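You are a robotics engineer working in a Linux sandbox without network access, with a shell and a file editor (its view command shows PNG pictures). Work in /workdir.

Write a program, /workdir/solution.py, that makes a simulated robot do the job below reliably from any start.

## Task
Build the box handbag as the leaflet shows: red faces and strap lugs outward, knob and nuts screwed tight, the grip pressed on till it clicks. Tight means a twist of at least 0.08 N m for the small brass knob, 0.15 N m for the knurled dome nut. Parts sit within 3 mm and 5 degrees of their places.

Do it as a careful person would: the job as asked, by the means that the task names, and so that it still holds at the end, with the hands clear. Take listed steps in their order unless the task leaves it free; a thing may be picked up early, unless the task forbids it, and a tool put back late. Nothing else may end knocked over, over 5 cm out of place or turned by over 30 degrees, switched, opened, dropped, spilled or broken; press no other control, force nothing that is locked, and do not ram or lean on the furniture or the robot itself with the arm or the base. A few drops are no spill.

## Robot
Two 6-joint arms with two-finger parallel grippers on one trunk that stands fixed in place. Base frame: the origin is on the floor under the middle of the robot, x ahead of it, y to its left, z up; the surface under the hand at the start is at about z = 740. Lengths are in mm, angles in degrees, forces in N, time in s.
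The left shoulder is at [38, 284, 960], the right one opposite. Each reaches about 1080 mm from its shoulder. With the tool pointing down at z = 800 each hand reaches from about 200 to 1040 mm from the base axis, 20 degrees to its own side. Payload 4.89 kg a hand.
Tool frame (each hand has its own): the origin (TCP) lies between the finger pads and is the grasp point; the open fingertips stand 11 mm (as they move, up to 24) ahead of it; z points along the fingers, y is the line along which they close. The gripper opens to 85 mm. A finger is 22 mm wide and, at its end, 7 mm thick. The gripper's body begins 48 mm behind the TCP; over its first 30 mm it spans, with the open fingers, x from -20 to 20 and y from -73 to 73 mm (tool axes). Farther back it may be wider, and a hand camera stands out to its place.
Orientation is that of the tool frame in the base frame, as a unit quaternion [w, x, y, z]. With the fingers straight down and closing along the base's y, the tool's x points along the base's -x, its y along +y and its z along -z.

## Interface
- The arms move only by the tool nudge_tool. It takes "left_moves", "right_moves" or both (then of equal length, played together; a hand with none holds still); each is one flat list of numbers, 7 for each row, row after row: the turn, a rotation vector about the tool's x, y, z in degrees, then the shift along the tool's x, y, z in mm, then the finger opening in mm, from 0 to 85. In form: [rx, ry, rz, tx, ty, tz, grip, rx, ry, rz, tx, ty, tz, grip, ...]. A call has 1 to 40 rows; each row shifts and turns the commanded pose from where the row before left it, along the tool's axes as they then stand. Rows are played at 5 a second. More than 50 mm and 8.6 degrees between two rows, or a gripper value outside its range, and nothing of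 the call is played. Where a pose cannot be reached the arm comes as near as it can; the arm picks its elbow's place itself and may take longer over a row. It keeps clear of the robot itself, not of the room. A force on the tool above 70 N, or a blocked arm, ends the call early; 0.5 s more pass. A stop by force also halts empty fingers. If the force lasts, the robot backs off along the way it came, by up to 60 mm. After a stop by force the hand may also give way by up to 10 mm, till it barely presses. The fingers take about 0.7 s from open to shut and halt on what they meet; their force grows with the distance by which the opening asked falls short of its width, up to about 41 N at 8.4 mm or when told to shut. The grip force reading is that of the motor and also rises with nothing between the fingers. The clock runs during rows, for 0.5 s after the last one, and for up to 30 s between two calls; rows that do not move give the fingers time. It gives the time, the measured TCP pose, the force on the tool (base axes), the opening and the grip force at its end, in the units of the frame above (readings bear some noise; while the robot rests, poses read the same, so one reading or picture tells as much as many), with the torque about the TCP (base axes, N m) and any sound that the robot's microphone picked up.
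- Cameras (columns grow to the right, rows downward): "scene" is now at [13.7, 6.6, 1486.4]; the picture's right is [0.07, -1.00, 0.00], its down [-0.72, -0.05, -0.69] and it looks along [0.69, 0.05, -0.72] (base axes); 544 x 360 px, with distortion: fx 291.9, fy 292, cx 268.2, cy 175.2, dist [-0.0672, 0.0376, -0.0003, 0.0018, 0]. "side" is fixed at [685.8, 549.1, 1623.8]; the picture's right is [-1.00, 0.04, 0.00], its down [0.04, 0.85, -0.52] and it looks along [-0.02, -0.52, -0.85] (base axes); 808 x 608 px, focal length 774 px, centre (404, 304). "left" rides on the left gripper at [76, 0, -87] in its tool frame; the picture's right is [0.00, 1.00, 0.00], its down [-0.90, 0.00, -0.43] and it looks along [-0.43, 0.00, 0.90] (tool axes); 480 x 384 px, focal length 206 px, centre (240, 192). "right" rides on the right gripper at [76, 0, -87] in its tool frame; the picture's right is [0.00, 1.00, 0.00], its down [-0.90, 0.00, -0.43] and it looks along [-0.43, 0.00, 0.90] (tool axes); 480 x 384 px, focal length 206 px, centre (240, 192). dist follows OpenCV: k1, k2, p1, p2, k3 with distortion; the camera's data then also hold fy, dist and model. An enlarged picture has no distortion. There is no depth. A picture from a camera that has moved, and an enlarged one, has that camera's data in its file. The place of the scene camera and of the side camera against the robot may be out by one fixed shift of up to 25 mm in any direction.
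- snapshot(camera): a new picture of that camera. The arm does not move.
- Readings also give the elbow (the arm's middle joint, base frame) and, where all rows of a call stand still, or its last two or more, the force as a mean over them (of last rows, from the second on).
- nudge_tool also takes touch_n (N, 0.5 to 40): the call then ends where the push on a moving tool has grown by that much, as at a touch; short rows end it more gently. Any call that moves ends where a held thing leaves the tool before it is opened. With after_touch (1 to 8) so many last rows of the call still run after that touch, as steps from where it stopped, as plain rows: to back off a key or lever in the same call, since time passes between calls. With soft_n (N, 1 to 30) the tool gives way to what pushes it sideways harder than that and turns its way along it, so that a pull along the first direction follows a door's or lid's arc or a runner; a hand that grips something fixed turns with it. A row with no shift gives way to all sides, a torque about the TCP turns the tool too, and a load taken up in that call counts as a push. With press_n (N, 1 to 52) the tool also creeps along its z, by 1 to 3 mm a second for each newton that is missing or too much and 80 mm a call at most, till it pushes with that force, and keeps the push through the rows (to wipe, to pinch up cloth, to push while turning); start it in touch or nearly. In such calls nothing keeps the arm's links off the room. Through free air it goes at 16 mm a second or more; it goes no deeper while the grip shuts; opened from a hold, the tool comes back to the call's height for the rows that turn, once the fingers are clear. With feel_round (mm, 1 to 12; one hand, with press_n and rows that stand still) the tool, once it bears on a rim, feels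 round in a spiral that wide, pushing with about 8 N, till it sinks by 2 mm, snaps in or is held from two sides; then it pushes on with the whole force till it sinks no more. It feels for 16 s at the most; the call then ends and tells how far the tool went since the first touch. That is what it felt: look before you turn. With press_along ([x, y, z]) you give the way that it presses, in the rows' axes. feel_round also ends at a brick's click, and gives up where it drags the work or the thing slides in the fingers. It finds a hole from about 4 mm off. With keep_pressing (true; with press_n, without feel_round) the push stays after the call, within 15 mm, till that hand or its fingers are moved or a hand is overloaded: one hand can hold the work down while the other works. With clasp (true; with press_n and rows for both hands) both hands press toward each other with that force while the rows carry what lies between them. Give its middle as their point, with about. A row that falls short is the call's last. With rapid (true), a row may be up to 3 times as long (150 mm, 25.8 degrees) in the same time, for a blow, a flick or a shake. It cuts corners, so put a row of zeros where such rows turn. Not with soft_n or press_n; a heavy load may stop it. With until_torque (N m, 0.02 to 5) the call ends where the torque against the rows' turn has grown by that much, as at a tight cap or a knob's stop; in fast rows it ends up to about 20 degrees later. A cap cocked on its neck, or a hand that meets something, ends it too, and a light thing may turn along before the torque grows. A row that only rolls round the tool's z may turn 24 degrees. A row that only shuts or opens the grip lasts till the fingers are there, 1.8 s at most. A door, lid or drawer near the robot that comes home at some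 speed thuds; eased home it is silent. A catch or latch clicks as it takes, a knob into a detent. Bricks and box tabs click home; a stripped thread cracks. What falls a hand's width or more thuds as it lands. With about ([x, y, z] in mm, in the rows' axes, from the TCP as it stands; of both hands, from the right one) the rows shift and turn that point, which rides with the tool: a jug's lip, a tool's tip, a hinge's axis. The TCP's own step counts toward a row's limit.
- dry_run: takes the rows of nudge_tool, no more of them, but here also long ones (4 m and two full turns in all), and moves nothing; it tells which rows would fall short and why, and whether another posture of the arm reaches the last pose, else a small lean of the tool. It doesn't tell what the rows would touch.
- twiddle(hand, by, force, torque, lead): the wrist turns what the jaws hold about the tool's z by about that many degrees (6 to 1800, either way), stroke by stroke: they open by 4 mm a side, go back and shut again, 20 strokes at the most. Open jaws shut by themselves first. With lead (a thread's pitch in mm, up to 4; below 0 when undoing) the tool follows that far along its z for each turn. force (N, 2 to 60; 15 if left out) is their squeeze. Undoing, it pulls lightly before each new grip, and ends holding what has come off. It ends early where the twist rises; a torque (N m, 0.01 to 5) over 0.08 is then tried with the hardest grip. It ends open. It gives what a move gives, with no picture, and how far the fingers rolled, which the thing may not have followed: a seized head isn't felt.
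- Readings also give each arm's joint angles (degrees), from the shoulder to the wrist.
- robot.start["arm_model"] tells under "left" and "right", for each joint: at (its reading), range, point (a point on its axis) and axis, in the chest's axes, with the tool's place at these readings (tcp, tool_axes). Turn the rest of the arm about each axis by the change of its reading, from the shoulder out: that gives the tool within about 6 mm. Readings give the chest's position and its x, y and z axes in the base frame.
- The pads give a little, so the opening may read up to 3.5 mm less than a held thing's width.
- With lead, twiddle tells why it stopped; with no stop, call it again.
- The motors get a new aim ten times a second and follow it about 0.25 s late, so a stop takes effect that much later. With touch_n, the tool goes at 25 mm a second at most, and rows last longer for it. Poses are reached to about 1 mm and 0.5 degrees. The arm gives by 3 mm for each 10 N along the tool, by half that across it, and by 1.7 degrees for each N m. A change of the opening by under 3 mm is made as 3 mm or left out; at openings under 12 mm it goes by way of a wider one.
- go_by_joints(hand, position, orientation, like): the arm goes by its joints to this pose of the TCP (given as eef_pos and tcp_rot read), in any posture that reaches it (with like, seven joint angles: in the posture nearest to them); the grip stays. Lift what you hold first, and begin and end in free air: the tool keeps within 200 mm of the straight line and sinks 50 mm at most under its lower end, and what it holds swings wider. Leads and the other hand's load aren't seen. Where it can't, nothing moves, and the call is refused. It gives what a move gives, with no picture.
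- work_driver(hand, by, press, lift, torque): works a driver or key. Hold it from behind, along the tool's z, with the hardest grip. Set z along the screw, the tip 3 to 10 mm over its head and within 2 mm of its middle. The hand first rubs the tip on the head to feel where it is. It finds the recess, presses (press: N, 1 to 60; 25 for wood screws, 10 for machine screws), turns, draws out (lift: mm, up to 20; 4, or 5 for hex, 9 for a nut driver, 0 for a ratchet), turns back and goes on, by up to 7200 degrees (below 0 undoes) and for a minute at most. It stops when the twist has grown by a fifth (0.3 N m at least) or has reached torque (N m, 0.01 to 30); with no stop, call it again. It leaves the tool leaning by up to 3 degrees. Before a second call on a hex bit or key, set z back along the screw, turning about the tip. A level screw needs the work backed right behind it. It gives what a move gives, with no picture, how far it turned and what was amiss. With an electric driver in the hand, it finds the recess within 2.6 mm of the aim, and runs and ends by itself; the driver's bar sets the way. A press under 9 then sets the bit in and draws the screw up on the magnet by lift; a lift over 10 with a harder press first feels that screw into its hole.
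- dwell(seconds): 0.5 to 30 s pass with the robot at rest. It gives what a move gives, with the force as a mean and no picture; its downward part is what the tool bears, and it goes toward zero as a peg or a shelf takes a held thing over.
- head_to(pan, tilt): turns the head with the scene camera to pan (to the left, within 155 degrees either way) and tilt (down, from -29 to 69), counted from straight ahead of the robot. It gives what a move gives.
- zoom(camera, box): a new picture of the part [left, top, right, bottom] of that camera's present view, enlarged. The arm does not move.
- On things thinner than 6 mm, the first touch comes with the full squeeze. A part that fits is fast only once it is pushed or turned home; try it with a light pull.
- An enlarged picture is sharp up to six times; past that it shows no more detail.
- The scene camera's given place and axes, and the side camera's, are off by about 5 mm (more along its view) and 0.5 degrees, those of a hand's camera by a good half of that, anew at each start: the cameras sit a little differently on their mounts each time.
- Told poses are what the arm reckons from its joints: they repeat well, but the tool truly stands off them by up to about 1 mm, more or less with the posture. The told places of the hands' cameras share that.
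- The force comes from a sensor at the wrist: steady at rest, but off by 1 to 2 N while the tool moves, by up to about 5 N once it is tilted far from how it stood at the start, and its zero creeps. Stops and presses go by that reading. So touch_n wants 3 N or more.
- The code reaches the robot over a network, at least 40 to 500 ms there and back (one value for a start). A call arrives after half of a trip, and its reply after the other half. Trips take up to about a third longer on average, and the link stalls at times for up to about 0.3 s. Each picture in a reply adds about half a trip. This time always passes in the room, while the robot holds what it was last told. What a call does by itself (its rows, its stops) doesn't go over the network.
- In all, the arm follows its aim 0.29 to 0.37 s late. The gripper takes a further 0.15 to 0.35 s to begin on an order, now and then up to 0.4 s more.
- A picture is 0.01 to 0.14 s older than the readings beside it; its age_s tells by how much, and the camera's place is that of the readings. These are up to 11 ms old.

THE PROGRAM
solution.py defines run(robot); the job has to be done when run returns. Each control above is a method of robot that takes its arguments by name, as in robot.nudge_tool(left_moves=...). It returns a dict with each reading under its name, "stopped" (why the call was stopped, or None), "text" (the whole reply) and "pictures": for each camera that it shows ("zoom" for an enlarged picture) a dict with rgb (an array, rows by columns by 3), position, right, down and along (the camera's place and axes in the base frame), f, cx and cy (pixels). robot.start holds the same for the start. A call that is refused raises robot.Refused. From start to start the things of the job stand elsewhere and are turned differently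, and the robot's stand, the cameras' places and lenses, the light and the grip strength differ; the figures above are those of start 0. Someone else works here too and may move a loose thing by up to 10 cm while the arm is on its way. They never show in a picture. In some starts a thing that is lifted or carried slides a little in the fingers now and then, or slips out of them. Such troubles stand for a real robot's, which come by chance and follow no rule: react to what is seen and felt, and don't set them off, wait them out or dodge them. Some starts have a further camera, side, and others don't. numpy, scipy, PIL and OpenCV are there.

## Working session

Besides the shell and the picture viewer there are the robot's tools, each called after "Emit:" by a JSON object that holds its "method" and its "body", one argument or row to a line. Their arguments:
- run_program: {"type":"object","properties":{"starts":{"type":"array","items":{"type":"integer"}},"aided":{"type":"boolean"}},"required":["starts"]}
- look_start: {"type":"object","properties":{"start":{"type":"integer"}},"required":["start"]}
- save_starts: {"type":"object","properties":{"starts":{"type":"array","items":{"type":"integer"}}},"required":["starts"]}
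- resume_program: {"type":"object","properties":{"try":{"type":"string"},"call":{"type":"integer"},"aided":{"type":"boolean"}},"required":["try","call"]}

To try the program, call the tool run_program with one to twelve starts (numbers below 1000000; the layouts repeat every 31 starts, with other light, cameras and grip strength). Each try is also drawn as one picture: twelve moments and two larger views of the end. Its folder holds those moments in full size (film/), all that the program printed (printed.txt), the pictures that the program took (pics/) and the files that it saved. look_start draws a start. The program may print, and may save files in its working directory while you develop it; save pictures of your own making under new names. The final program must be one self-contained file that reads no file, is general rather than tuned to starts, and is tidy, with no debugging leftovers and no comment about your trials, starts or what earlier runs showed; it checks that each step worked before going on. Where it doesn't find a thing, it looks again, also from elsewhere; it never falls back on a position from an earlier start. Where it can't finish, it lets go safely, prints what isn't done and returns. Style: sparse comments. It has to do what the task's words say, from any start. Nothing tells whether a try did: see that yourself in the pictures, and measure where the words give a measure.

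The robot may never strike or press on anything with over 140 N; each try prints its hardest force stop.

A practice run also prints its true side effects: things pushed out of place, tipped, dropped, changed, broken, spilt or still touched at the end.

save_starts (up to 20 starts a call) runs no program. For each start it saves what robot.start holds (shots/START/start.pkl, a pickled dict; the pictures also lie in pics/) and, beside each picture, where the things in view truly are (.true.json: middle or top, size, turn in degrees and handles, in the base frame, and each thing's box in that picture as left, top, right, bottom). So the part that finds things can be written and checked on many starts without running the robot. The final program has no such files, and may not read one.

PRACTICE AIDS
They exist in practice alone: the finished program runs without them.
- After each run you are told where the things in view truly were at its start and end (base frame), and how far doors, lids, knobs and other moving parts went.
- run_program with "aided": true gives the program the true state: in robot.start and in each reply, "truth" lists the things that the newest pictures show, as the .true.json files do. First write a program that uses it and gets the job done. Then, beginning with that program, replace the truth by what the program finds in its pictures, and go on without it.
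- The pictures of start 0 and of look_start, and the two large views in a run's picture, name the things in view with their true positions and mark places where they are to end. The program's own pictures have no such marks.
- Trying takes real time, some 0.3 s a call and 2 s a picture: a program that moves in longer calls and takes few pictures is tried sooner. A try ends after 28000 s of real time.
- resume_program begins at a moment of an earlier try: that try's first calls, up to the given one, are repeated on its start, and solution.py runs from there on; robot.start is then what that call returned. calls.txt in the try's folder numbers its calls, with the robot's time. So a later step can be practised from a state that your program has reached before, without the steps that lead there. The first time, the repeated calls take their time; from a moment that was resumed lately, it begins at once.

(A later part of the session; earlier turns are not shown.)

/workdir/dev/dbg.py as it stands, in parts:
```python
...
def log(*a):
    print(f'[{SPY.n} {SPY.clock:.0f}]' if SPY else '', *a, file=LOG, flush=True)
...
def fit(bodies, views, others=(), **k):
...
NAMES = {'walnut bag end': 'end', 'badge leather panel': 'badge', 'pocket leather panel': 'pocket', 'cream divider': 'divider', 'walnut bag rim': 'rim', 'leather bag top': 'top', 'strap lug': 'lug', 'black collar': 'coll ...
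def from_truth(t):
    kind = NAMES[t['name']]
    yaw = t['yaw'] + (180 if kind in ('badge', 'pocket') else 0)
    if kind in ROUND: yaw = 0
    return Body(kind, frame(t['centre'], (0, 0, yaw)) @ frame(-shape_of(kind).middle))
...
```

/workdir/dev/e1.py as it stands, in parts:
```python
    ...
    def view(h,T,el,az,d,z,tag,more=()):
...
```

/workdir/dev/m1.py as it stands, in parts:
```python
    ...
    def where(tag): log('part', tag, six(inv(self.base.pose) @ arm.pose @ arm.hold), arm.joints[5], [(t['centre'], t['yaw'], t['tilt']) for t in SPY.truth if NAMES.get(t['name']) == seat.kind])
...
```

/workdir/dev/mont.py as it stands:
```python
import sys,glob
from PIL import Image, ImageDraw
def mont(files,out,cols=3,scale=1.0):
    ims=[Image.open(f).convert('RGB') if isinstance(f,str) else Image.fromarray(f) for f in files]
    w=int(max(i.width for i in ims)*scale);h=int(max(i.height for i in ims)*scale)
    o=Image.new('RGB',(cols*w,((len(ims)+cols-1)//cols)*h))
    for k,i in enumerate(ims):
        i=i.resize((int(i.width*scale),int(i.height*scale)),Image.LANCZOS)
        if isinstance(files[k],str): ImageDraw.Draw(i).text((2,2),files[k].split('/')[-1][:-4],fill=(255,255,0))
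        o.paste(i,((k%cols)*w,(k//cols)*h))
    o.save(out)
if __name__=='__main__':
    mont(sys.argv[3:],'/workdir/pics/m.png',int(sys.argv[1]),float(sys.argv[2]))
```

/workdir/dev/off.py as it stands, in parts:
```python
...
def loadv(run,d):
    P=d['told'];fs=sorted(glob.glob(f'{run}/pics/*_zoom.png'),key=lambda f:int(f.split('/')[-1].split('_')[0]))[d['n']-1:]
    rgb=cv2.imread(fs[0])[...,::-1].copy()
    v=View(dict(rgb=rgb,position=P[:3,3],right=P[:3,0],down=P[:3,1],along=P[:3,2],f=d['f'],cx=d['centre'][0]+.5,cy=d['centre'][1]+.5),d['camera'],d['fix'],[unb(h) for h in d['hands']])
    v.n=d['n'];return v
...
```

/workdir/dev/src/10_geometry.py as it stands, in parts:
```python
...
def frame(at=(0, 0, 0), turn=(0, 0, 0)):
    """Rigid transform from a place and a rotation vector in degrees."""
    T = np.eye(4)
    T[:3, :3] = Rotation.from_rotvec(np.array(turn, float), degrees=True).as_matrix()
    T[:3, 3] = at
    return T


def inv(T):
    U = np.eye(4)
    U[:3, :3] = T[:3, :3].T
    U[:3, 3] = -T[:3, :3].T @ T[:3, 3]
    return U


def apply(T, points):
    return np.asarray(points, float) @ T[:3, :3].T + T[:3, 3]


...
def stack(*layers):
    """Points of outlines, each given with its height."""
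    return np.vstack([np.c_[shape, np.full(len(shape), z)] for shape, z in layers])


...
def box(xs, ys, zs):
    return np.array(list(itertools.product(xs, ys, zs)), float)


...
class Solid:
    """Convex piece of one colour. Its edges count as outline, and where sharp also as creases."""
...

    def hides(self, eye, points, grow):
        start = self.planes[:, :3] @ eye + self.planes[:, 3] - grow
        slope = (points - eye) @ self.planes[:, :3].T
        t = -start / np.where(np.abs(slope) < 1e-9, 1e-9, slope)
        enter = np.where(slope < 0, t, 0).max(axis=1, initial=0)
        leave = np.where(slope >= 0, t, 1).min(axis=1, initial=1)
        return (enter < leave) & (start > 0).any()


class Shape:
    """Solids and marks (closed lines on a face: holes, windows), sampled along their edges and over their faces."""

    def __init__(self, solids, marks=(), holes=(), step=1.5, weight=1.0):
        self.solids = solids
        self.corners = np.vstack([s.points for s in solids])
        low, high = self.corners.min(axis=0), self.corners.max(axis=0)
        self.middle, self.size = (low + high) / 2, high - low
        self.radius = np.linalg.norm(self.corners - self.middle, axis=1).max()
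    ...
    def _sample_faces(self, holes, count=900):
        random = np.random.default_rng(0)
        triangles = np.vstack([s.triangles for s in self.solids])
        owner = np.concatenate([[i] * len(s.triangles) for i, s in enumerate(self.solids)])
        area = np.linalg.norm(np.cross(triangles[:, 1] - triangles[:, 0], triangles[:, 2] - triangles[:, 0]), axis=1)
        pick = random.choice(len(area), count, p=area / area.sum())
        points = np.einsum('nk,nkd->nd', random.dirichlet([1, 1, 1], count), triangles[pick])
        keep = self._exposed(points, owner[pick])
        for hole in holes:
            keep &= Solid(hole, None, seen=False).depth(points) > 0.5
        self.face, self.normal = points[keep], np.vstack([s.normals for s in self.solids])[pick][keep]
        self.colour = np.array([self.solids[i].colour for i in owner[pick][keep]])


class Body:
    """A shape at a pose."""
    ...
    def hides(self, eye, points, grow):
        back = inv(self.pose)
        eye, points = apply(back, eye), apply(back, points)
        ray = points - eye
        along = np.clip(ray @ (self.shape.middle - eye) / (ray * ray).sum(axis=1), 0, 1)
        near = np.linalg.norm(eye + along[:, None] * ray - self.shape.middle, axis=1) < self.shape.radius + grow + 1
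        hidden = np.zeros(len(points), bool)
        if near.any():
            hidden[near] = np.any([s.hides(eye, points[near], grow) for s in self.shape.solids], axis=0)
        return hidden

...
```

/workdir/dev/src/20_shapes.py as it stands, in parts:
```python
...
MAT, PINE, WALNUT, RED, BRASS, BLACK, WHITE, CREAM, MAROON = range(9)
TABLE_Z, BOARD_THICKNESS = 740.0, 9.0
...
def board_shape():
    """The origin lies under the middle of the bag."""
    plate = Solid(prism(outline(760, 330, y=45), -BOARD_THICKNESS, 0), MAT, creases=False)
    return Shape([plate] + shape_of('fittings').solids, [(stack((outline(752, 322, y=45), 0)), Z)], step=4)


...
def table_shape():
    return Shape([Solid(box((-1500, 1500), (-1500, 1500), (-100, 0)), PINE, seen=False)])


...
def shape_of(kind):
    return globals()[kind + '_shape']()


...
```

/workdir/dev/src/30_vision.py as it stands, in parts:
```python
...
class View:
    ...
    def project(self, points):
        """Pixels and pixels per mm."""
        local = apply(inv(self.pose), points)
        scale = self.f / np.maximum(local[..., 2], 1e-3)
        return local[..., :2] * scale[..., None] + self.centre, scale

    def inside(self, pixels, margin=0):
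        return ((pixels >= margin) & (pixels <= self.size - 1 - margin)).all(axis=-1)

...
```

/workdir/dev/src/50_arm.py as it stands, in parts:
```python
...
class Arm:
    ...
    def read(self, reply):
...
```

```bash
cd /workdir; export OMP_NUM_THREADS=1 OPENBLAS_NUM_THREADS=1; for s in 3 4 7 9 11 13 16 18; do echo == $s; grep -E "FIT|fix" runs/020_start$s/log.txt | cut -c1-230; done 2>&1 | head -80; cat > dev/sv.py <<'E'
exec(open('/workdir/dev/off.py').read())
def survey(s,run='020'):
    r=f'/workdir/runs/{run}_start{s}';D=pickle.load(open(r+'/survey.pkl','rb'))
    return [loadv(r,v) for v in D['views']],D['base'],list(D['truth'].values())
E
python3 - <<'E'
exec(open('/workdir/dev/sv.py').read())
V,B,T=survey(18)
print(len(V),[(t['name'],t['centre'],t.get('tilt')) for t in T])
mont([v.rgb for v in V if v.camera=='scene']+[v.rgb for v in V if v.camera!='scene'][:9],'/workdir/pics/m.png',4,0.8)
E
```

```text
== 3
[34 43] FIT0 find_bag board 0.71 moved [  2.16 -13.43  -0.     0.     0.     0.04] mid [674.66  49.07 752.9 ] 1.4s
[34 43] FIT1 find_bag board 0.59 moved [  2.2  -12.83  -0.    -0.     0.     0.07] mid [674.7   49.67 752.9 ] 1.6s
[52 73] FIT2 calibrate board 0.81 moved [ 0.79  0.35 -0.   -0.   -0.    0.04] mid [675.44  49.42 752.9 ] 4.3s
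[52 73] FIT3 calibrate board 0.77 moved [-0.08  0.1  -0.   -0.   -0.    0.01] mid [675.36  49.52 752.9 ] 2.7s
[71 107] FIT4 calibrate board 0.74 moved [ 0.57  0.89 -0.   -0.   -0.   -0.12] mid [675.23  49.96 752.9 ] 1.6s
[71 107] FIT5 calibrate board 0.71 moved [-0.05  0.35  0.   -0.   -0.    0.02] mid [675.18  50.31 752.9 ] 2.7s
[75 117] FIT6 calibrate_head board 0.64 moved [-0.  0. -0.  0. -0. -0.] mid [675.27  49.92 752.9 ] 0.6s
[75 117] FIT7 calibrate_head board 0.65 moved [ 0.  0.  0.  0.  0. -0.] mid [675.27  49.92 752.9 ] 0.2s
[75 117] fix [array([0.87, 1.38, 3.11, 0.23, 0.13, 0.14]), array([ 2.14,  1.61, -4.4 , -0.23,  0.07, -0.09])] [  4.78 -20.29 -21.54  -0.61   0.07  -0.23] [720.27  49.93 749.    -0.     0.    90.02]
== 4
[34 47] FIT0 find_bag board 0.71 moved [16.6  -3.69 -0.    0.    0.    0.33] mid [624.1  -51.19 752.9 ] 1.4s
[34 47] FIT1 find_bag board 0.57 moved [16.41 -3.67 -0.   -0.    0.    0.17] mid [623.91 -51.17 752.9 ] 1.4s
[52 79] FIT2 calibrate board 0.82 moved [ 0.98  1.3  -0.    0.    0.   -0.34] mid [625.09 -49.9  752.9 ] 1.4s
[52 79] FIT3 calibrate board 0.8 moved [ 0.06 -0.02 -0.    0.    0.    0.  ] mid [625.14 -49.92 752.9 ] 1.9s
[71 116] FIT4 calibrate board 0.76 moved [ 0.76  0.5  -0.    0.    0.   -0.36] mid [624.86 -50.69 752.9 ] 1.8s
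[71 116] FIT5 calibrate board 0.75 moved [ 0.04  0.01 -0.   -0.    0.   -0.  ] mid [624.9  -50.68 752.9 ] 2.3s
[75 127] FIT6 calibrate_head board 0.7 moved [-0.  0. -0.  0. -0. -0.] mid [625.02 -50.3  752.9 ] 0.4s
[75 127] FIT7 calibrate_head board 0.7 moved [-0. -0. -0.  0. -0.  0.] mid [625.02 -50.3  752.9 ] 0.2s
[75 127] fix [array([ 2.17,  0.43, -0.98, -0.19,  0.13, -0.26]), array([-2.23, -0.71, -0.24,  0.16,  0.29,  0.13])] [  2.3  -19.14 -10.68  -0.08  -0.04  -0.27] [670.02 -50.32 749.     0.     0.    89.98]
== 7
[34 34] FIT0 find_bag board 0.72 moved [  7.62 -10.7    0.    -0.     0.    -0.2 ] mid [625.12 -98.2  752.9 ] 4.4s
[34 34] FIT1 find_bag board 0.61 moved [  7.62 -11.05  -0.    -0.     0.    -0.28] mid [625.12 -98.55 752.9 ] 2.1s
[52 58] FIT2 calibrate board 0.84 moved [-1.1  -1.27 -0.    0.    0.    0.23] mid [624.02 -99.47 752.9 ] 2.0s
[52 58] FIT3 calibrate board 0.8 moved [ 0.1  -0.01 -0.    0.    0.    0.01] mid [624.13 -99.48 752.9 ] 3.1s
[68 84] FIT4 calibrate board 0.74 moved [-0.79 -1.94 -0.   -0.    0.    0.19] mid [ 624.34 -100.14  752.9 ] 1.4s
[68 84] FIT5 calibrate board 0.73 moved [ 0.1   0.11 -0.   -0.    0.    0.01] mid [ 624.44 -100.03  752.9 ] 1.8s
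[72 92] FIT6 calibrate_head board 0.77 moved [-0.  0. -0. -0. -0.  0.] mid [624.28 -99.75 752.9 ] 0.6s
[72 92] FIT7 calibrate_head board 0.75 moved [-0. -0. -0.  0. -0.  0.] mid [624.28 -99.75 752.9 ] 0.2s
[72 92] fix [array([-1.89, -1.46, -0.64,  0.18,  0.1 , -0.2 ]), array([-1.23,  0.29,  4.6 ,  0.14, -0.26,  0.07])] [ 10.65 -11.02  -2.26   0.02   0.2    0.1 ] [669.28 -99.74 749.     0.     0.    90.02]
== 9
[34 35] FIT0 find_bag board 0.74 moved [-1.5  -5.79 -0.   -0.    0.   -0.05] mid [626.   -48.29 752.9 ] 4.2s
[34 35] FIT1 find_bag board 0.62 moved [-1.17 -5.83 -0.   -0.    0.   -0.06] mid [626.33 -48.33 752.9 ] 2.4s
[52 60] FIT2 calibrate board 0.85 moved [-0.77 -1.25 -0.    0.   -0.    0.12] mid [625.23 -49.55 752.9 ] 1.4s
[52 60] FIT3 calibrate board 0.81 moved [-0.07 -0.07 -0.    0.   -0.    0.01] mid [625.16 -49.62 752.9 ] 5.3s
[71 89] FIT4 calibrate board 0.75 moved [-1.25 -1.11 -0.    0.    0.    0.04] mid [624.75 -49.4  752.9 ] 1.4s
[71 89] FIT5 calibrate board 0.73 moved [ 0.04  0.02 -0.   -0.    0.    0.01] mid [624.79 -49.38 752.9 ] 1.9s
[75 98] FIT6 calibrate_head board 0.75 moved [-0.  0. -0. -0. -0.  0.] mid [624.98 -49.5  752.9 ] 0.7s
[75 98] FIT7 calibrate_head board 0.75 moved [-0. -0. -0.  0. -0.  0.] mid [624.98 -49.5  752.9 ] 0.3s
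[75 98] fix [array([-0.73, -1.64, -2.25,  0.05,  0.02, -0.12]), array([-2.55, -0.26,  3.59,  0.18, -0.15, -0.12])] [ 8.51 -5.9  -2.42 -0.31  0.    0.35] [669.98 -49.47 749.     0.    -0.    90.03]
== 11
[34 44] FIT0 find_bag board 0.71 moved [ 0.43 -6.83 -0.    0.    0.   -0.23] mid [622.93   0.67 752.9 ] 1.2s
[34 44] FIT1 find_bag board 0.56 moved [ 0.86 -6.28 -0.    0.    0.   -0.11] mid [623.36   1.22 752.9 ] 1.2s
[52 74] FIT2 calibrate board 0.82 moved [ 1.97 -0.54 -0.    0.    0.    0.24] mid [624.9    0.13 752.9 ] 2.3s
[52 74] FIT3 calibrate board 0.79 moved [ 0.05 -0.07 -0.    0.    0.    0.  ] mid [624.95   0.05 752.9 ] 3.2s
[71 108] FIT4 calibrate board 0.69 moved [ 1.72 -1.32 -0.   -0.    0.    0.14] mid [624.65  -0.65 752.9 ] 2.3s
[71 108] FIT5 calibrate board 0.65 moved [-0.    0.44 -0.   -0.    0.    0.03] mid [624.65  -0.2  752.9 ] 2.1s
[75 119] FIT6 calibrate_head board 0.73 moved [ 0.  0. -0. -0.  0. -0.] mid [624.8   -0.07 752.9 ] 0.5s
[75 119] FIT7 calibrate_head board 0.74 moved [-0. -0. -0.  0. -0.  0.] mid [624.8   -0.07 752.9 ] 0.2s
[75 119] fix [array([-0.23, -0.33,  3.37, -0.04,  0.33, -0.29]), array([ 0.09,  1.44, -7.44, -0.17,  0.08, -0.24])] [  8.98  -1.03 -18.28   0.17  -0.21   0.02] [669.8   -0.1  749.     0.     0.    89.97]
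== 13
[34 38] FIT0 find_bag board 0.72 moved [ 6.85 -8.22 -0.    0.    0.   -0.13] mid [724.35  49.28 752.9 ] 2.0s
[34 38] FIT1 find_bag board 0.58 moved [ 7.14 -8.19 -0.    0.    0.   -0.16] mid [724.64  49.31 752.9 ] 1.8s
[49 63] FIT2 calibrate board 0.81 moved [ 0.52  0.24 -0.    0.    0.    0.1 ] mid [724.87  49.52 752.9 ] 2.5s
[49 63] FIT3 calibrate board 0.78 moved [ 0.05  0.07 -0.   -0.    0.    0.01] mid [724.91  49.59 752.9 ] 4.9s
[68 96] FIT4 calibrate board 0.75 moved [ 0.13 -0.08 -0.   -0.    0.    0.1 ] mid [724.48  49.2  752.9 ] 3.0s
[68 96] FIT5 calibrate board 0.74 moved [ 0.03 -0.03 -0.   -0.    0.   -0.  ] mid [724.51  49.17 752.9 ] 4.4s
[72 105] FIT6 calibrate_head board 0.68 moved [-0.  0. -0. -0. -0. -0.] mid [724.71  49.38 752.9 ] 0.5s
[72 105] FIT7 calibrate_head board 0.7 moved [-0. -0. -0.  0. -0.  0.] mid [724.71  49.38 752.9 ] 0.3s
[72 105] fix [array([-1.32,  2.2 , -4.28,  0.06,  0.1 , -0.09]), array([-0.96,  1.09, -3.51, -0.13,  0.22, -0.12])] [ 12.91 -13.76  -4.59  -0.26  -0.11  -0.15] [769.71  49.36 749.     0.     0.    89.97]
== 16
[34 48] FIT0 find_bag board 0.75 moved [12.45 18.47 -0.   -0.    0.   -0.14] mid [724.95   0.97 752.9 ] 1.6s
[34 48] FIT1 find_bag board 0.59 moved [12.62 16.64 -0.   -0.    0.   -0.2 ] mid [725.12  -0.86 752.9 ] 1.2s
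[49 77] FIT2 calibrate board 0.8 moved [ 0.61 -1.   -0.    0.    0.    0.12] mid [725.55  -0.04 752.9 ] 1.4s
[49 77] FIT3 calibrate board 0.76 moved [-0.03 -0.05 -0.    0.   -0.    0.  ] mid [725.52  -0.08 752.9 ] 1.9s
[68 114] FIT4 calibrate board 0.76 moved [ 0.69 -1.3  -0.   -0.    0.    0.12] mid [725.64  -0.33 752.9 ] 1.5s
[68 114] FIT5 calibrate board 0.74 moved [ 0.1   0.07 -0.   -0.    0.    0.02] mid [725.74  -0.26 752.9 ] 2.0s
[72 124] FIT6 calibrate_head board 0.72 moved [ 0. -0. -0. -0.  0. -0.] mid [725.63  -0.17 752.9 ] 0.6s
[72 124] FIT7 calibrate_head board 0.73 moved [-0. -0. -0.  0. -0.  0.] mid [725.63  -0.17 752.9 ] 0.2s
[72 124] fix [array([-1.46,  1.65,  1.77, -0.1 ,  0.01, -0.13]), array([-2.13, -1.47,  3.5 , -0.27,  0.14, -0.12])] [ -6.23 -11.92 -10.92  -0.07  -0.3    0.01] [770.63  -0.18 749.    -0.     0.    89.98]
== 18
[34 35] FIT0 find_bag board 0.73 moved [-0.87  4.96  0.    0.   -0.    0.02] mid [626.63   2.46 752.9 ] 1.8s
[34 35] FIT1 find_bag board 0.61 moved [-0.98  4.91  0.    0.   -0.    0.05] mid [626.52   2.41 752.9 ] 1.9s
[52 60] FIT2 calibrate board 0.79 moved [-0.79 -2.51 -0.    0.   -0.    0.07] mid [625.83  -0.05 752.9 ] 2.5s
[52 60] FIT3 calibrate board 0.75 moved [-0.06 -0.08 -0.    0.   -0.   -0.01] mid [625.78  -0.13 752.9 ] 2.2s
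[71 89] FIT4 calibrate board 0.75 moved [-1.   -1.58 -0.   -0.   -0.   -0.11] mid [625.63   0.88 752.9 ] 2.5s
[71 89] FIT5 calibrate board 0.72 moved [-0.16 -0.02 -0.   -0.   -0.   -0.01] mid [625.47   0.86 752.9 ] 4.8s
[76 99] FIT6 calibrate_head board 0.62 moved [-0.  0. -0. -0. -0. -0.] mid [625.62   0.36 752.9 ] 0.5s
[76 99] FIT7 calibrate_head board 0.63 moved [-0. -0.  0.  0. -0. -0.] mid [625.62   0.36 752.9 ] 0.3s
[76 99] fix [array([-2.13, -0.68,  3.64,  0.14,  0.03,  0.11]), array([-1.19,  1.14,  3.79,  0.16, -0.26, -0.41])] [  5.88 -21.14 -20.37  -0.89  -0.16  -0.04] [670.62   0.36 749.    -0.    -0.    90.  ]
31 [('walnut bag end', [526.0, 237.0, 790.0], 0), ('walnut bag end', [736.0, -29.0, 790.0], 0), ('badge leather panel', [645.0, 250.0, 787.0], 2), ('cream divider', [695.0, 250.0, 783.0], 0), ('pocket leather panel', [747.0, 250.0, 787.0], 2), ('walnut bag rim', [740.0, -250.0, 761.0], 0), ('leather bag top', [652.0, -358.0, 758.0], 0), ('strap lug', [550.0, 81.0, 759.0], 0), ('strap lug', [550.0, -81.0, 759.0], 0), ('black collar', [583.0, -331.0, 754.0], 0), ('brass bag handle', [507.0, -283.0, 779.0], 0), ('small brass knob', [614.0, -66.0, 757.0], 0), ('black leather grip', [520.0, 0.0, 757.0], 0), ('knurled dome nut', [824.0, 93.0, 749.0], 180), ('knurled dome nut', [626.0, -175.0, 758.0], 0), ('box bag job board', [625.0, 0.0, 753.0], 0), ('bag floor', [670.0, 0.0, 815.0], 0), ('black collar', [688.0, 363.0, 754.0], 0)]
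```

View /workdir/pics/m.png

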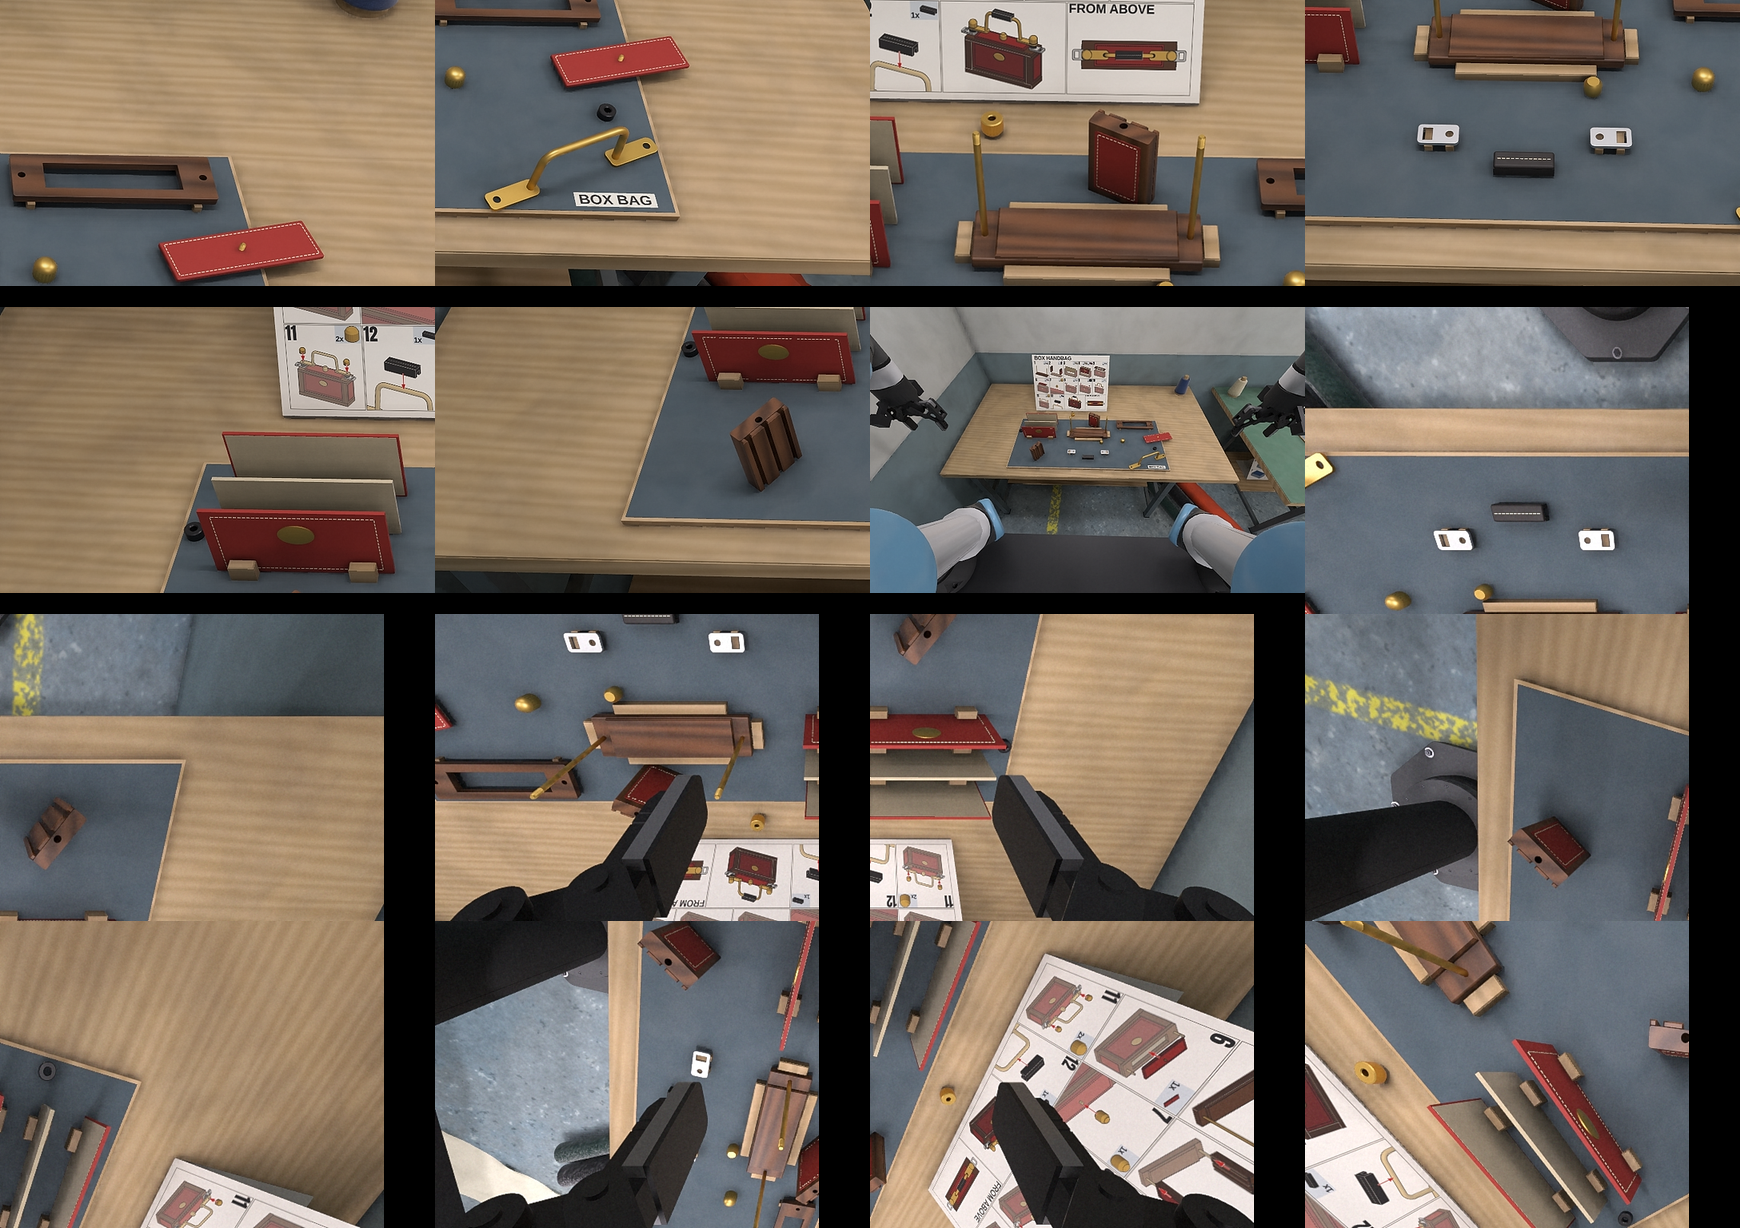

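```bash
cd /workdir; export OMP_NUM_THREADS=1 OPENBLAS_NUM_THREADS=1; cat > /tmp/o.py <<'E'
exec(open('/workdir/dev/sv.py').read())
ims=[]
for s in (18,3,7,11):
    V,B,T=survey(s)
    g=np.stack([*np.meshgrid(np.arange(-700,700,1.5),np.arange(-420,300,1.5)),np.zeros((480,934))],-1)
    out=np.zeros((480,934,3),np.uint8)
    for v in [V[-1]]+[v for v in V[:-1] if v.camera=='scene']:
        p=v.project(apply(B,g))[0].astype(np.float32);m=v.inside(p)
        out[m]=cv2.remap(v.rgb,p,None,cv2.INTER_LINEAR)[m]
    for x in range(-600,700,100): cv2.putText(out,str(x),(int((x+700)/1.5),470),0,.4,(255,255,0));out[:,int((x+700)/1.5),1]=255
    for y in range(-400,300,100): cv2.putText(out,str(y),(0,int((y+420)/1.5)),0,.4,(255,255,0));out[int((y+420)/1.5),:,1]=255
    ims.append(out)
    w=(out[380:420,210:340].min(axis=2)>130)&(np.ptp(out[380:420,210:340],axis=2)<25)
    ys,xs=np.nonzero(w);print(np.percentile((xs+210)*1.5-700,[1,99]),np.percentile((ys+380)*1.5-420,[1,99]))
mont(ims,'/workdir/pics/m.png',2,1.0)
E
python3 /tmp/o.py
```

```text
[-361.  -281.5] [181.5 196.5]
[-361.   -221.11] [181.5 202.5]
[-361.  -281.5] [184.5 201. ]
[-376.   -195.29] [180.09 207.  ]
```

View /workdir/pics/m.png

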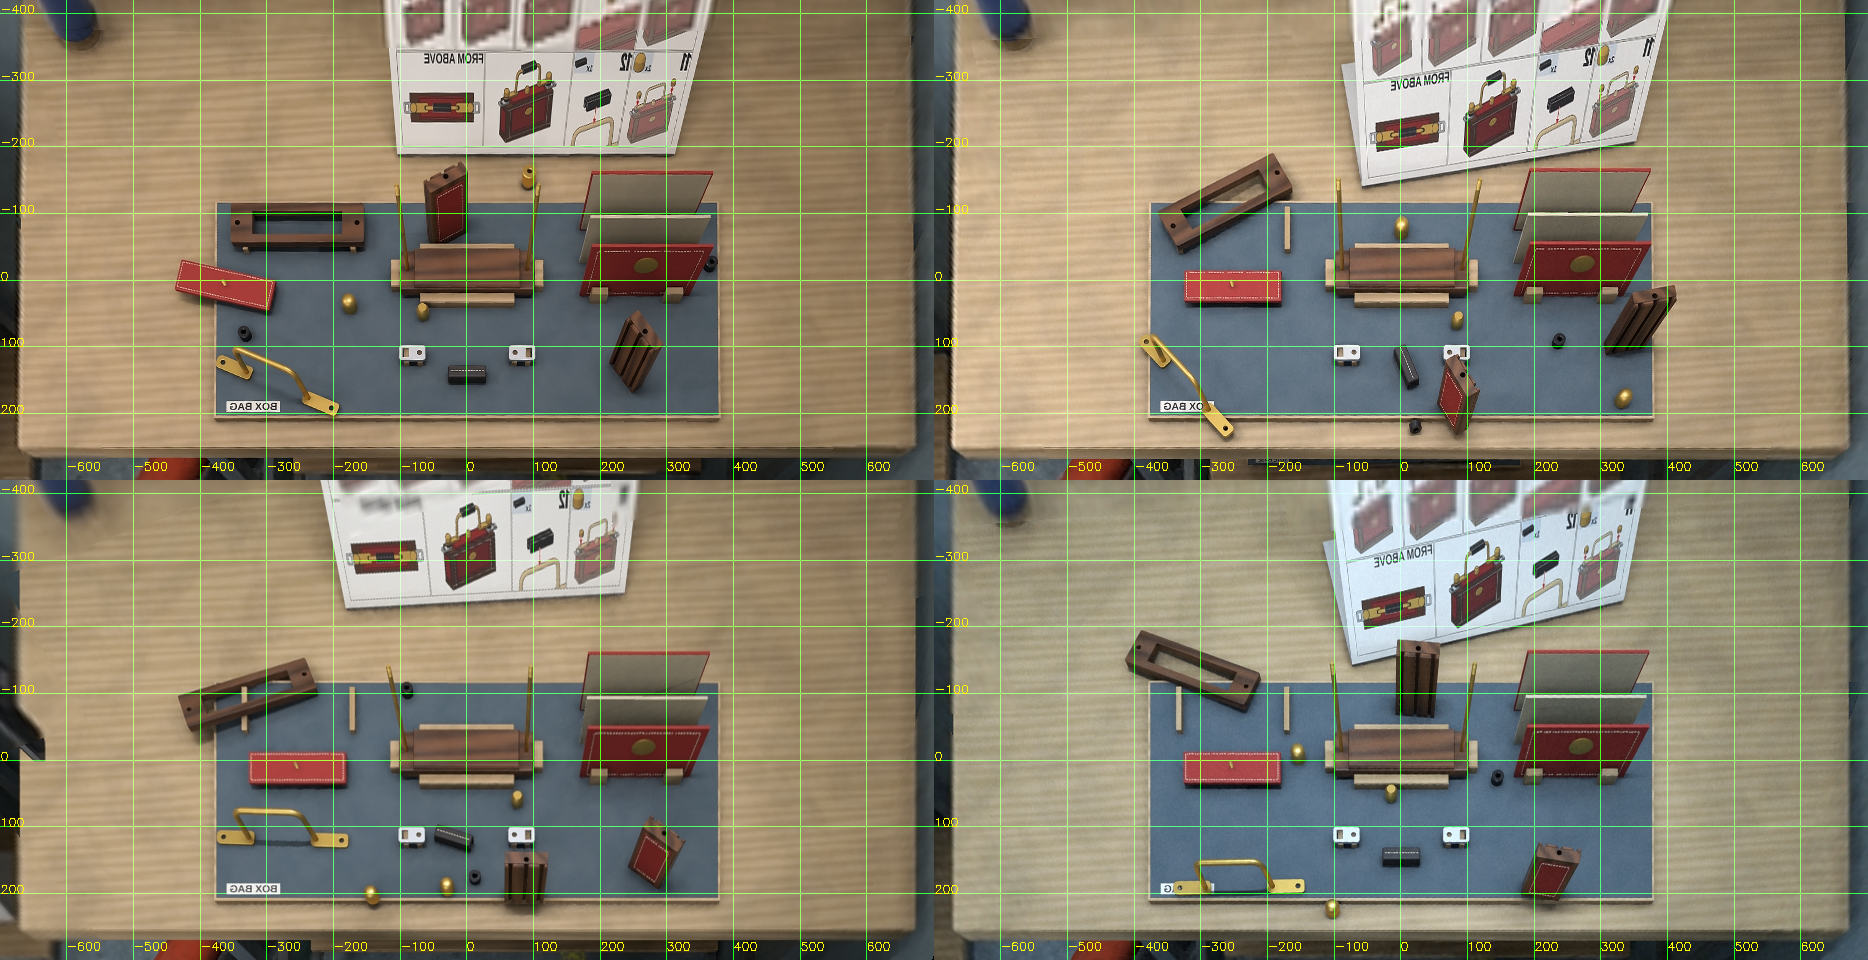

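```bash
cd /workdir; export OMP_NUM_THREADS=1 OPENBLAS_NUM_THREADS=1; python3 - <<'E'
p='dev/src/10_geometry.py';s=open(p).read()
a=s.index("    def hides(self, eye, points, grow):\n        start");b=s.index("class Shape:")
s=s[:a]+'''    def hit(self, eye, points, grow=0.0):
        """At what share of the way from the eye to each point a ray enters the solid; infinite if it passes by."""
        start = self.planes[:, :3] @ eye + self.planes[:, 3] - grow
        slope = (points - eye) @ self.planes[:, :3].T
        t = -start / np.where(np.abs(slope) < 1e-9, 1e-9, slope)
        enter = np.where(slope < 0, t, 0).max(axis=-1, initial=0)
        leave = np.where(slope >= 0, t, np.inf).min(axis=-1)
        return np.where((enter < leave) & (start > 0).any(), enter, np.inf)


'''+s[b:]
s=s.replace("np.any([s.hides(eye, points[near], grow) for s in self.shape.solids], axis=0)","np.any([s.hit(eye, points[near], grow) < 1 for s in self.shape.solids], axis=0)")
s=s.replace("""        self.colour = np.array([self.solids[i].colour for i in owner[pick][keep]])
""","""        self.colour = np.array([self.solids[i].colour for i in owner[pick][keep]])
        self.area = area.sum() / 2 * keep.mean()
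""")
open(p,'w').write(s)
p='dev/src/20_shapes.py';s=open(p).read()
s=s.replace('''    return Shape([plate] + shape_of('fittings').solids,''','''    label = Solid(box((-362, -280), (180, 199), (-1, 0.1)), WHITE, seen=False)
    return Shape([plate, label] + shape_of('fittings').solids,''')
s=s.replace('''    return Shape([Solid(box((-1500, 1500), (-1500, 1500), (-100, 0)), PINE, seen=False)])''','''    """The table, in the board's frame."""
    return Shape([Solid(box((-660, 660), (-500, 250), (-60, -BOARD_THICKNESS)), PINE, seen=False)], step=20)''')
open(p,'w').write(s)
E
cat > /tmp/c.py <<'E'
exec(open('/workdir/dev/sv.py').read())
exec('NAMES'+open('/workdir/dev/dbg.py').read().split('\nNAMES')[1].split('def save')[0])
def render(view,bodies):
    w,h=view.size//2
    pix=np.stack(np.meshgrid(np.arange(w),np.arange(h)),-1)*2+0.5
    rays=apply(view.pose,np.dstack([(pix-view.centre)/view.f,np.ones((h,w))]))
    depth=np.full((h,w),np.inf);label=np.full((h,w),-1);who=np.full((h,w),-1)
    for k,b in enumerate(bodies+view.hands):
        back=inv(b.pose)
        for s in b.shape.solids:
            p,sc=view.project(apply(b.pose,s.points))
            if (sc>view.f).all(): continue
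            lo,hi=((0,0),(w,h)) if (sc>view.f).any() else np.clip([p.min(0)/2-1,p.max(0)/2+2],0,(w,h)).astype(int)
            win=np.s_[lo[1]:hi[1],lo[0]:hi[0]]
            d=s.hit(apply(back,view.eye),apply(back,rays[win]),3*(k>=len(bodies)))
            m=d<depth[win];depth[win][m]=d[m];label[win][m]=s.colour if k<len(bodies) else -1;who[win][m]=k
    return label,depth,who
out={}
for s in (3,4,7,9,11,13,16,18):
    V,B,T=survey(s);V=V[:-1]
    known=[Body(k,B) for k in ('table','board','base')]
    parts=[from_truth(t) for t in T if t['name'] in NAMES and t['tilt']<4]
    for p in parts: a=fit([p],V,known+parts,reaches=(2,1.2,.7),spread=(2,2,1,2,2,2))
    t=time.time() if 0 else 0
    rows=[]
    for i,v in enumerate(V):
        L,D,W=render(v,known+parts)
        small=cv2.resize(v.rgb,tuple(v.size//2),interpolation=cv2.INTER_AREA)
        core=cv2.erode((L+1).astype(np.uint8),np.ones((3,3)))==cv2.dilate((L+1).astype(np.uint8),np.ones((3,3)))
        for c in range(9):
            m=core&(L==c)
            for k in np.unique(W[m]):
                if (known+parts)[k].kind=='rim': continue
                px=small[m&(W==k)];n=len(px)
                px=px[np.random.permutation(n)[:300]]
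                rows.append((v.camera,i,c,(known+parts)[k].kind,n,px))
    out[s]=rows;print(s,len(rows),flush=True)
pickle.dump(out,open('/workdir/dev/colours.pkl','wb'))
E
time python3 /tmp/c.py
```

```text
3 226
4 232
7 263
9 244
11 248
13 236
16 234
18 248
real	0m29.603s
user	0m29.164s
sys	0m0.416s
```

```bash
cd /workdir; export OMP_NUM_THREADS=1 OPENBLAS_NUM_THREADS=1; python3 -c "import matplotlib; print(matplotlib.__version__)"; cat > /tmp/d.py <<'E'
import pickle,numpy as np,cv2
np.set_printoptions(suppress=True,precision=2,linewidth=170)
O=pickle.load(open('/workdir/dev/colours.pkl','rb'))
names='MAT PINE WALNUT RED BRASS BLACK WHITE CREAM MAROON'.split()
def feat(px):
    l=np.log(px.astype(float)+12);return np.c_[l.mean(1),l[:,0]-l[:,1],l[:,1]-l[:,2]]
A={c:[] for c in range(9)}
for s,rows in O.items():
    for cam in ('scene','left','right'):
        R=[r for r in rows if r[0]==cam]
        mat=np.median(feat(np.vstack([r[5] for r in R if r[2]==0])),0);pine=np.median(feat(np.vstack([r[5] for r in R if r[3]=='table'])),0)
        print(s,cam,mat,pine,pine-mat,'per view mat',np.array([np.median(feat(r[5])[:,0]) for r in R if r[2]==0 and r[4]>2000]).std().round(2))
        for r in R: A[r[2]].append(feat(r[5])-(mat+pine)/2)
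col=[(90,120,255),(230,190,130),(150,80,30),(255,0,0),(255,255,0),(120,120,120),(255,255,255),(0,255,200),(255,0,255)]
im=np.zeros((600,1800,3),np.uint8)
for c in range(9):
    if not A[c]: continue
    F=np.vstack(A[c]);print(names[c],len(F),np.median(F,0),np.percentile(F,5,0),np.percentile(F,95,0))
    F=F[np.random.permutation(len(F))[:4000]]
    for k,(a,b,sa,sb) in enumerate(((1,2,330,330),(1,0,330,180),(2,0,330,180))):
        x=np.clip(200+F[:,a]*sa,0,599).astype(int)+600*k;y=np.clip(330-F[:,b]*sb+100*(k==0)-80*(k>0),0,599).astype(int);im[y,x]=col[c]
cv2.imwrite('/workdir/pics/m.png',im[...,::-1])
pickle.dump({c:np.vstack(A[c]) for c in A if A[c]},open('/tmp/feat.pkl','wb'))
E
python3 /tmp/d.py
```

```text
3 scene [ 4.8  -0.13 -0.11] [5.15 0.13 0.2 ] [0.34 0.26 0.3 ] per view mat 0.04
3 left [ 4.72 -0.17 -0.14] [5.09 0.08 0.16] [0.37 0.25 0.29] per view mat 0.11
3 right [ 4.72 -0.17 -0.14] [5.13 0.09 0.15] [0.4  0.26 0.29] per view mat 0.04
4 scene [ 4.67 -0.14 -0.11] [5.   0.11 0.2 ] [0.33 0.26 0.31] per view mat 0.04
4 left [ 4.52 -0.14 -0.1 ] [4.87 0.12 0.21] [0.35 0.26 0.3 ] per view mat 0.11
4 right [ 4.71 -0.14 -0.08] [5.09 0.11 0.22] [0.38 0.26 0.3 ] per view mat 0.06
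7 scene [ 4.71 -0.13 -0.09] [5.05 0.13 0.22] [0.34 0.26 0.31] per view mat 0.03
7 left [ 4.65 -0.12 -0.1 ] [5.03 0.13 0.21] [0.38 0.25 0.31] per view mat 0.09
7 right [ 4.61 -0.11 -0.08] [5.01 0.15 0.22] [0.4  0.25 0.3 ] per view mat 0.07
9 scene [ 4.41 -0.12 -0.12] [4.8  0.14 0.19] [0.39 0.26 0.31] per view mat 0.04
9 left [ 4.35 -0.11 -0.12] [4.74 0.15 0.19] [0.39 0.26 0.31] per view mat 0.12
9 right [ 4.56 -0.11 -0.12] [4.99 0.15 0.19] [0.42 0.26 0.31] per view mat 0.05
11 scene [ 4.77 -0.21 -0.16] [5.1  0.05 0.15] [0.33 0.26 0.31] per view mat 0.04
11 left [ 4.61 -0.11 -0.1 ] [4.98 0.14 0.2 ] [0.37 0.25 0.3 ] per view mat 0.11
11 right [ 4.67 -0.12 -0.1 ] [5.04 0.14 0.2 ] [0.37 0.26 0.3 ] per view mat 0.06
13 scene [ 4.69 -0.11 -0.08] [5.02 0.14 0.23] [0.34 0.25 0.31] per view mat 0.03
13 left [ 4.68 -0.15 -0.1 ] [5.04 0.11 0.2 ] [0.36 0.25 0.31] per view mat 0.09
13 right [ 4.72 -0.12 -0.09] [5.14 0.13 0.21] [0.42 0.26 0.29] per view mat 0.07
16 scene [ 4.64 -0.16 -0.13] [4.98 0.1  0.18] [0.33 0.26 0.31] per view mat 0.06
16 left [ 4.47 -0.13 -0.1 ] [4.86 0.13 0.21] [0.39 0.26 0.3 ] per view mat 0.1
16 right [ 4.58 -0.14 -0.1 ] [4.99 0.12 0.2 ] [0.41 0.26 0.3 ] per view mat 0.04
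18 scene [ 4.63 -0.09 -0.07] [5.01 0.16 0.24] [0.38 0.25 0.31] per view mat 0.05
18 left [ 4.67 -0.08 -0.08] [5.07 0.17 0.22] [0.39 0.25 0.3 ] per view mat 0.11
18 right [ 4.69 -0.09 -0.07] [5.11 0.16 0.23] [0.42 0.25 0.3 ] per view mat 0.05
MAT 72000 [-0.19 -0.13 -0.15] [-0.48 -0.15 -0.17] [-0.02 -0.02 -0.08]
PINE 106139 [0.18 0.13 0.15] [-0.55  0.02 -0.04] [0.42 0.16 0.19]
WALNUT 46084 [-0.35  0.25  0.09] [-1.22  0.14 -0.02] [0.01 0.32 0.21]
RED 55907 [-0.28  0.79 -0.02] [-1.01  0.35 -0.06] [0.08 0.9  0.05]
BRASS 41724 [-0.02  0.17  0.5 ] [-0.68  0.06  0.31] [0.56 0.29 0.63]
BLACK 13829 [-0.45  0.01 -0.09] [-1.45 -0.06 -0.14] [ 0.12  0.04 -0.  ]
WHITE 26222 [ 0.5  -0.   -0.06] [-0.35 -0.05 -0.11] [0.78 0.11 0.07]
CREAM 47676 [-0.22  0.06  0.07] [-0.67  0.03  0.02] [0.22 0.09 0.11]Traceback (most recent call last):
  File "<string>", line 1, in <module>
    import matplotlib; print(matplotlib.__version__)
    ^^^^^^^^^^^^^^^^^
ModuleNotFoundError: No module named 'matplotlib'
```

View /workdir/pics/m.png

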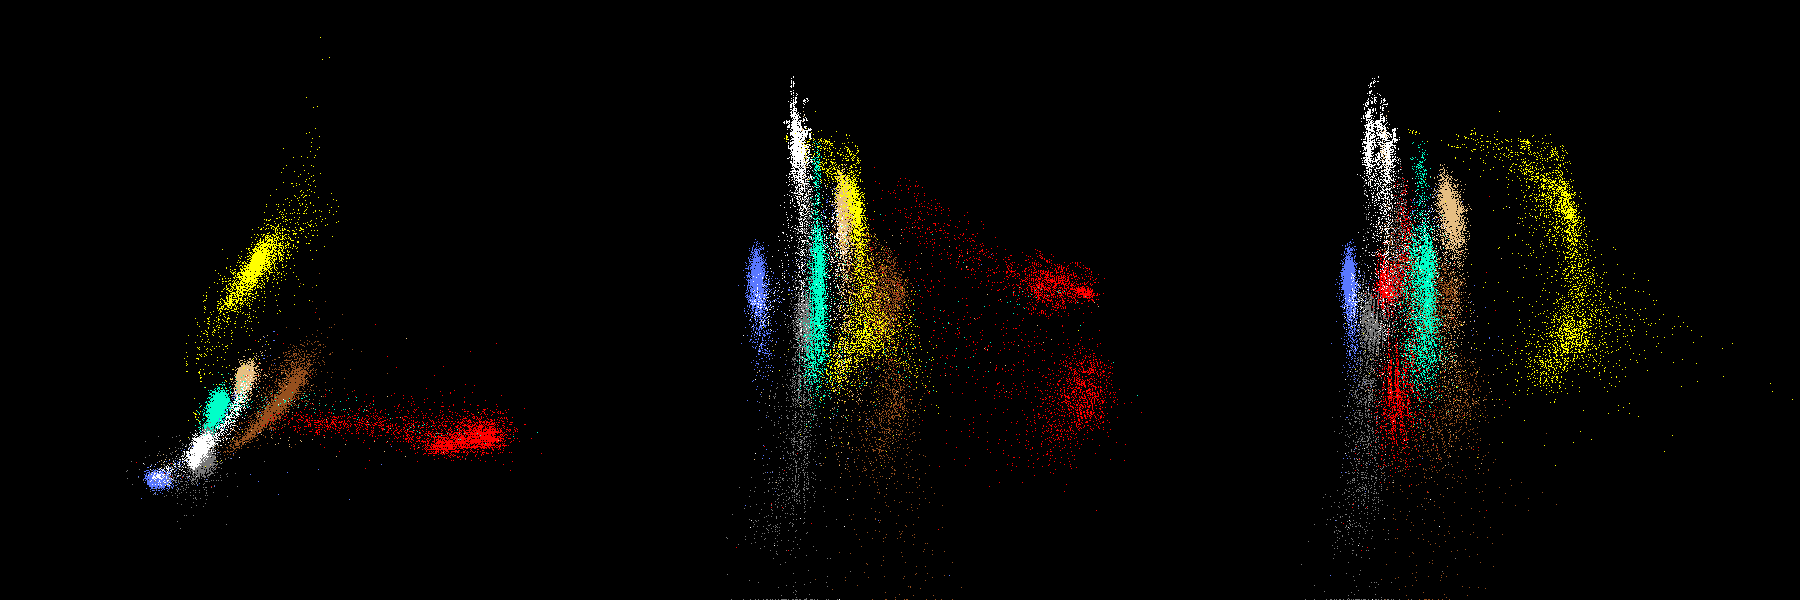

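```bash
cd /workdir; export OMP_NUM_THREADS=1 OPENBLAS_NUM_THREADS=1; python3 - <<'E'
import pickle,numpy as np
np.set_printoptions(suppress=True,precision=2,linewidth=170)
A=pickle.load(open('/tmp/feat.pkl','rb'))
names='MAT PINE WALNUT RED BRASS BLACK WHITE CREAM MAROON'.split()
for c,F in A.items():
    G=np.c_[F[:,0],F[:,1]+F[:,2],F[:,1]-F[:,2]]
    print(names[c],np.percentile(G,[5,16,50,84,95],0).T.tolist().__repr__().replace('],','] ') if 0 else np.percentile(G,[5,16,50,84,95],0).T.ravel())
E
python3 - <<'E'
exec(open('/workdir/dev/sv.py').read())
exec('NAMES'+open('/workdir/dev/dbg.py').read().split('\nNAMES')[1].split('def save')[0])
ims=[]
for s in (4,16,13,3):
    V,B,T=survey(s)
    for t in T:
        if t['name'] in NAMES and (t['tilt']>25 or t['name'].startswith('pocket') and s==3):
            c=np.array(t['centre']);k=0
            for v in V[:-1]:
                p,sc=v.project(c);r=(60 if t['size'][0]>40 or t['size'][1]>40 else 25)*sc
                if v.inside(p,r*.6) and not any(h.hides(v.eye,c[None],3)[0] for h in v.hands) and k<6:
                    ims.append(cv2.resize(cv2.getRectSubPix(v.rgb,(int(2*r),int(2*r)),tuple(p)),(200,200),interpolation=cv2.INTER_CUBIC));k+=1
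mont(ims,'/workdir/pics/m.png',9,1.0)
E
```

```text
MAT [-0.48 -0.32 -0.19 -0.1  -0.02 -0.31 -0.3  -0.28 -0.26 -0.09 -0.01  0.01  0.02  0.04  0.06]
PINE [-0.55 -0.05  0.18  0.31  0.42 -0.02  0.25  0.28  0.32  0.34 -0.05 -0.04 -0.02  0.01  0.06]
WALNUT [-1.22 -0.92 -0.35 -0.12  0.01  0.12  0.2   0.34  0.45  0.52  0.07  0.12  0.16  0.18  0.2 ]
RED [-1.01 -0.87 -0.28 -0.13  0.08  0.37  0.59  0.76  0.86  0.9   0.32  0.57  0.82  0.89  0.92]
BRASS [-0.68 -0.54 -0.02  0.36  0.56  0.37  0.54  0.67  0.76  0.91 -0.39 -0.36 -0.32 -0.28 -0.22]
BLACK [-1.45 -1.07 -0.45 -0.28  0.12 -0.19 -0.12 -0.07 -0.02  0.02  0.02  0.05  0.1   0.12  0.14]
WHITE [-0.35 -0.05  0.5   0.69  0.78 -0.14 -0.11 -0.06  0.01  0.19  0.02  0.03  0.06  0.08  0.09]
CREAM [-0.67 -0.53 -0.22 -0.    0.22  0.06  0.09  0.13  0.16  0.19 -0.05 -0.04 -0.02  0.01  0.03]
```

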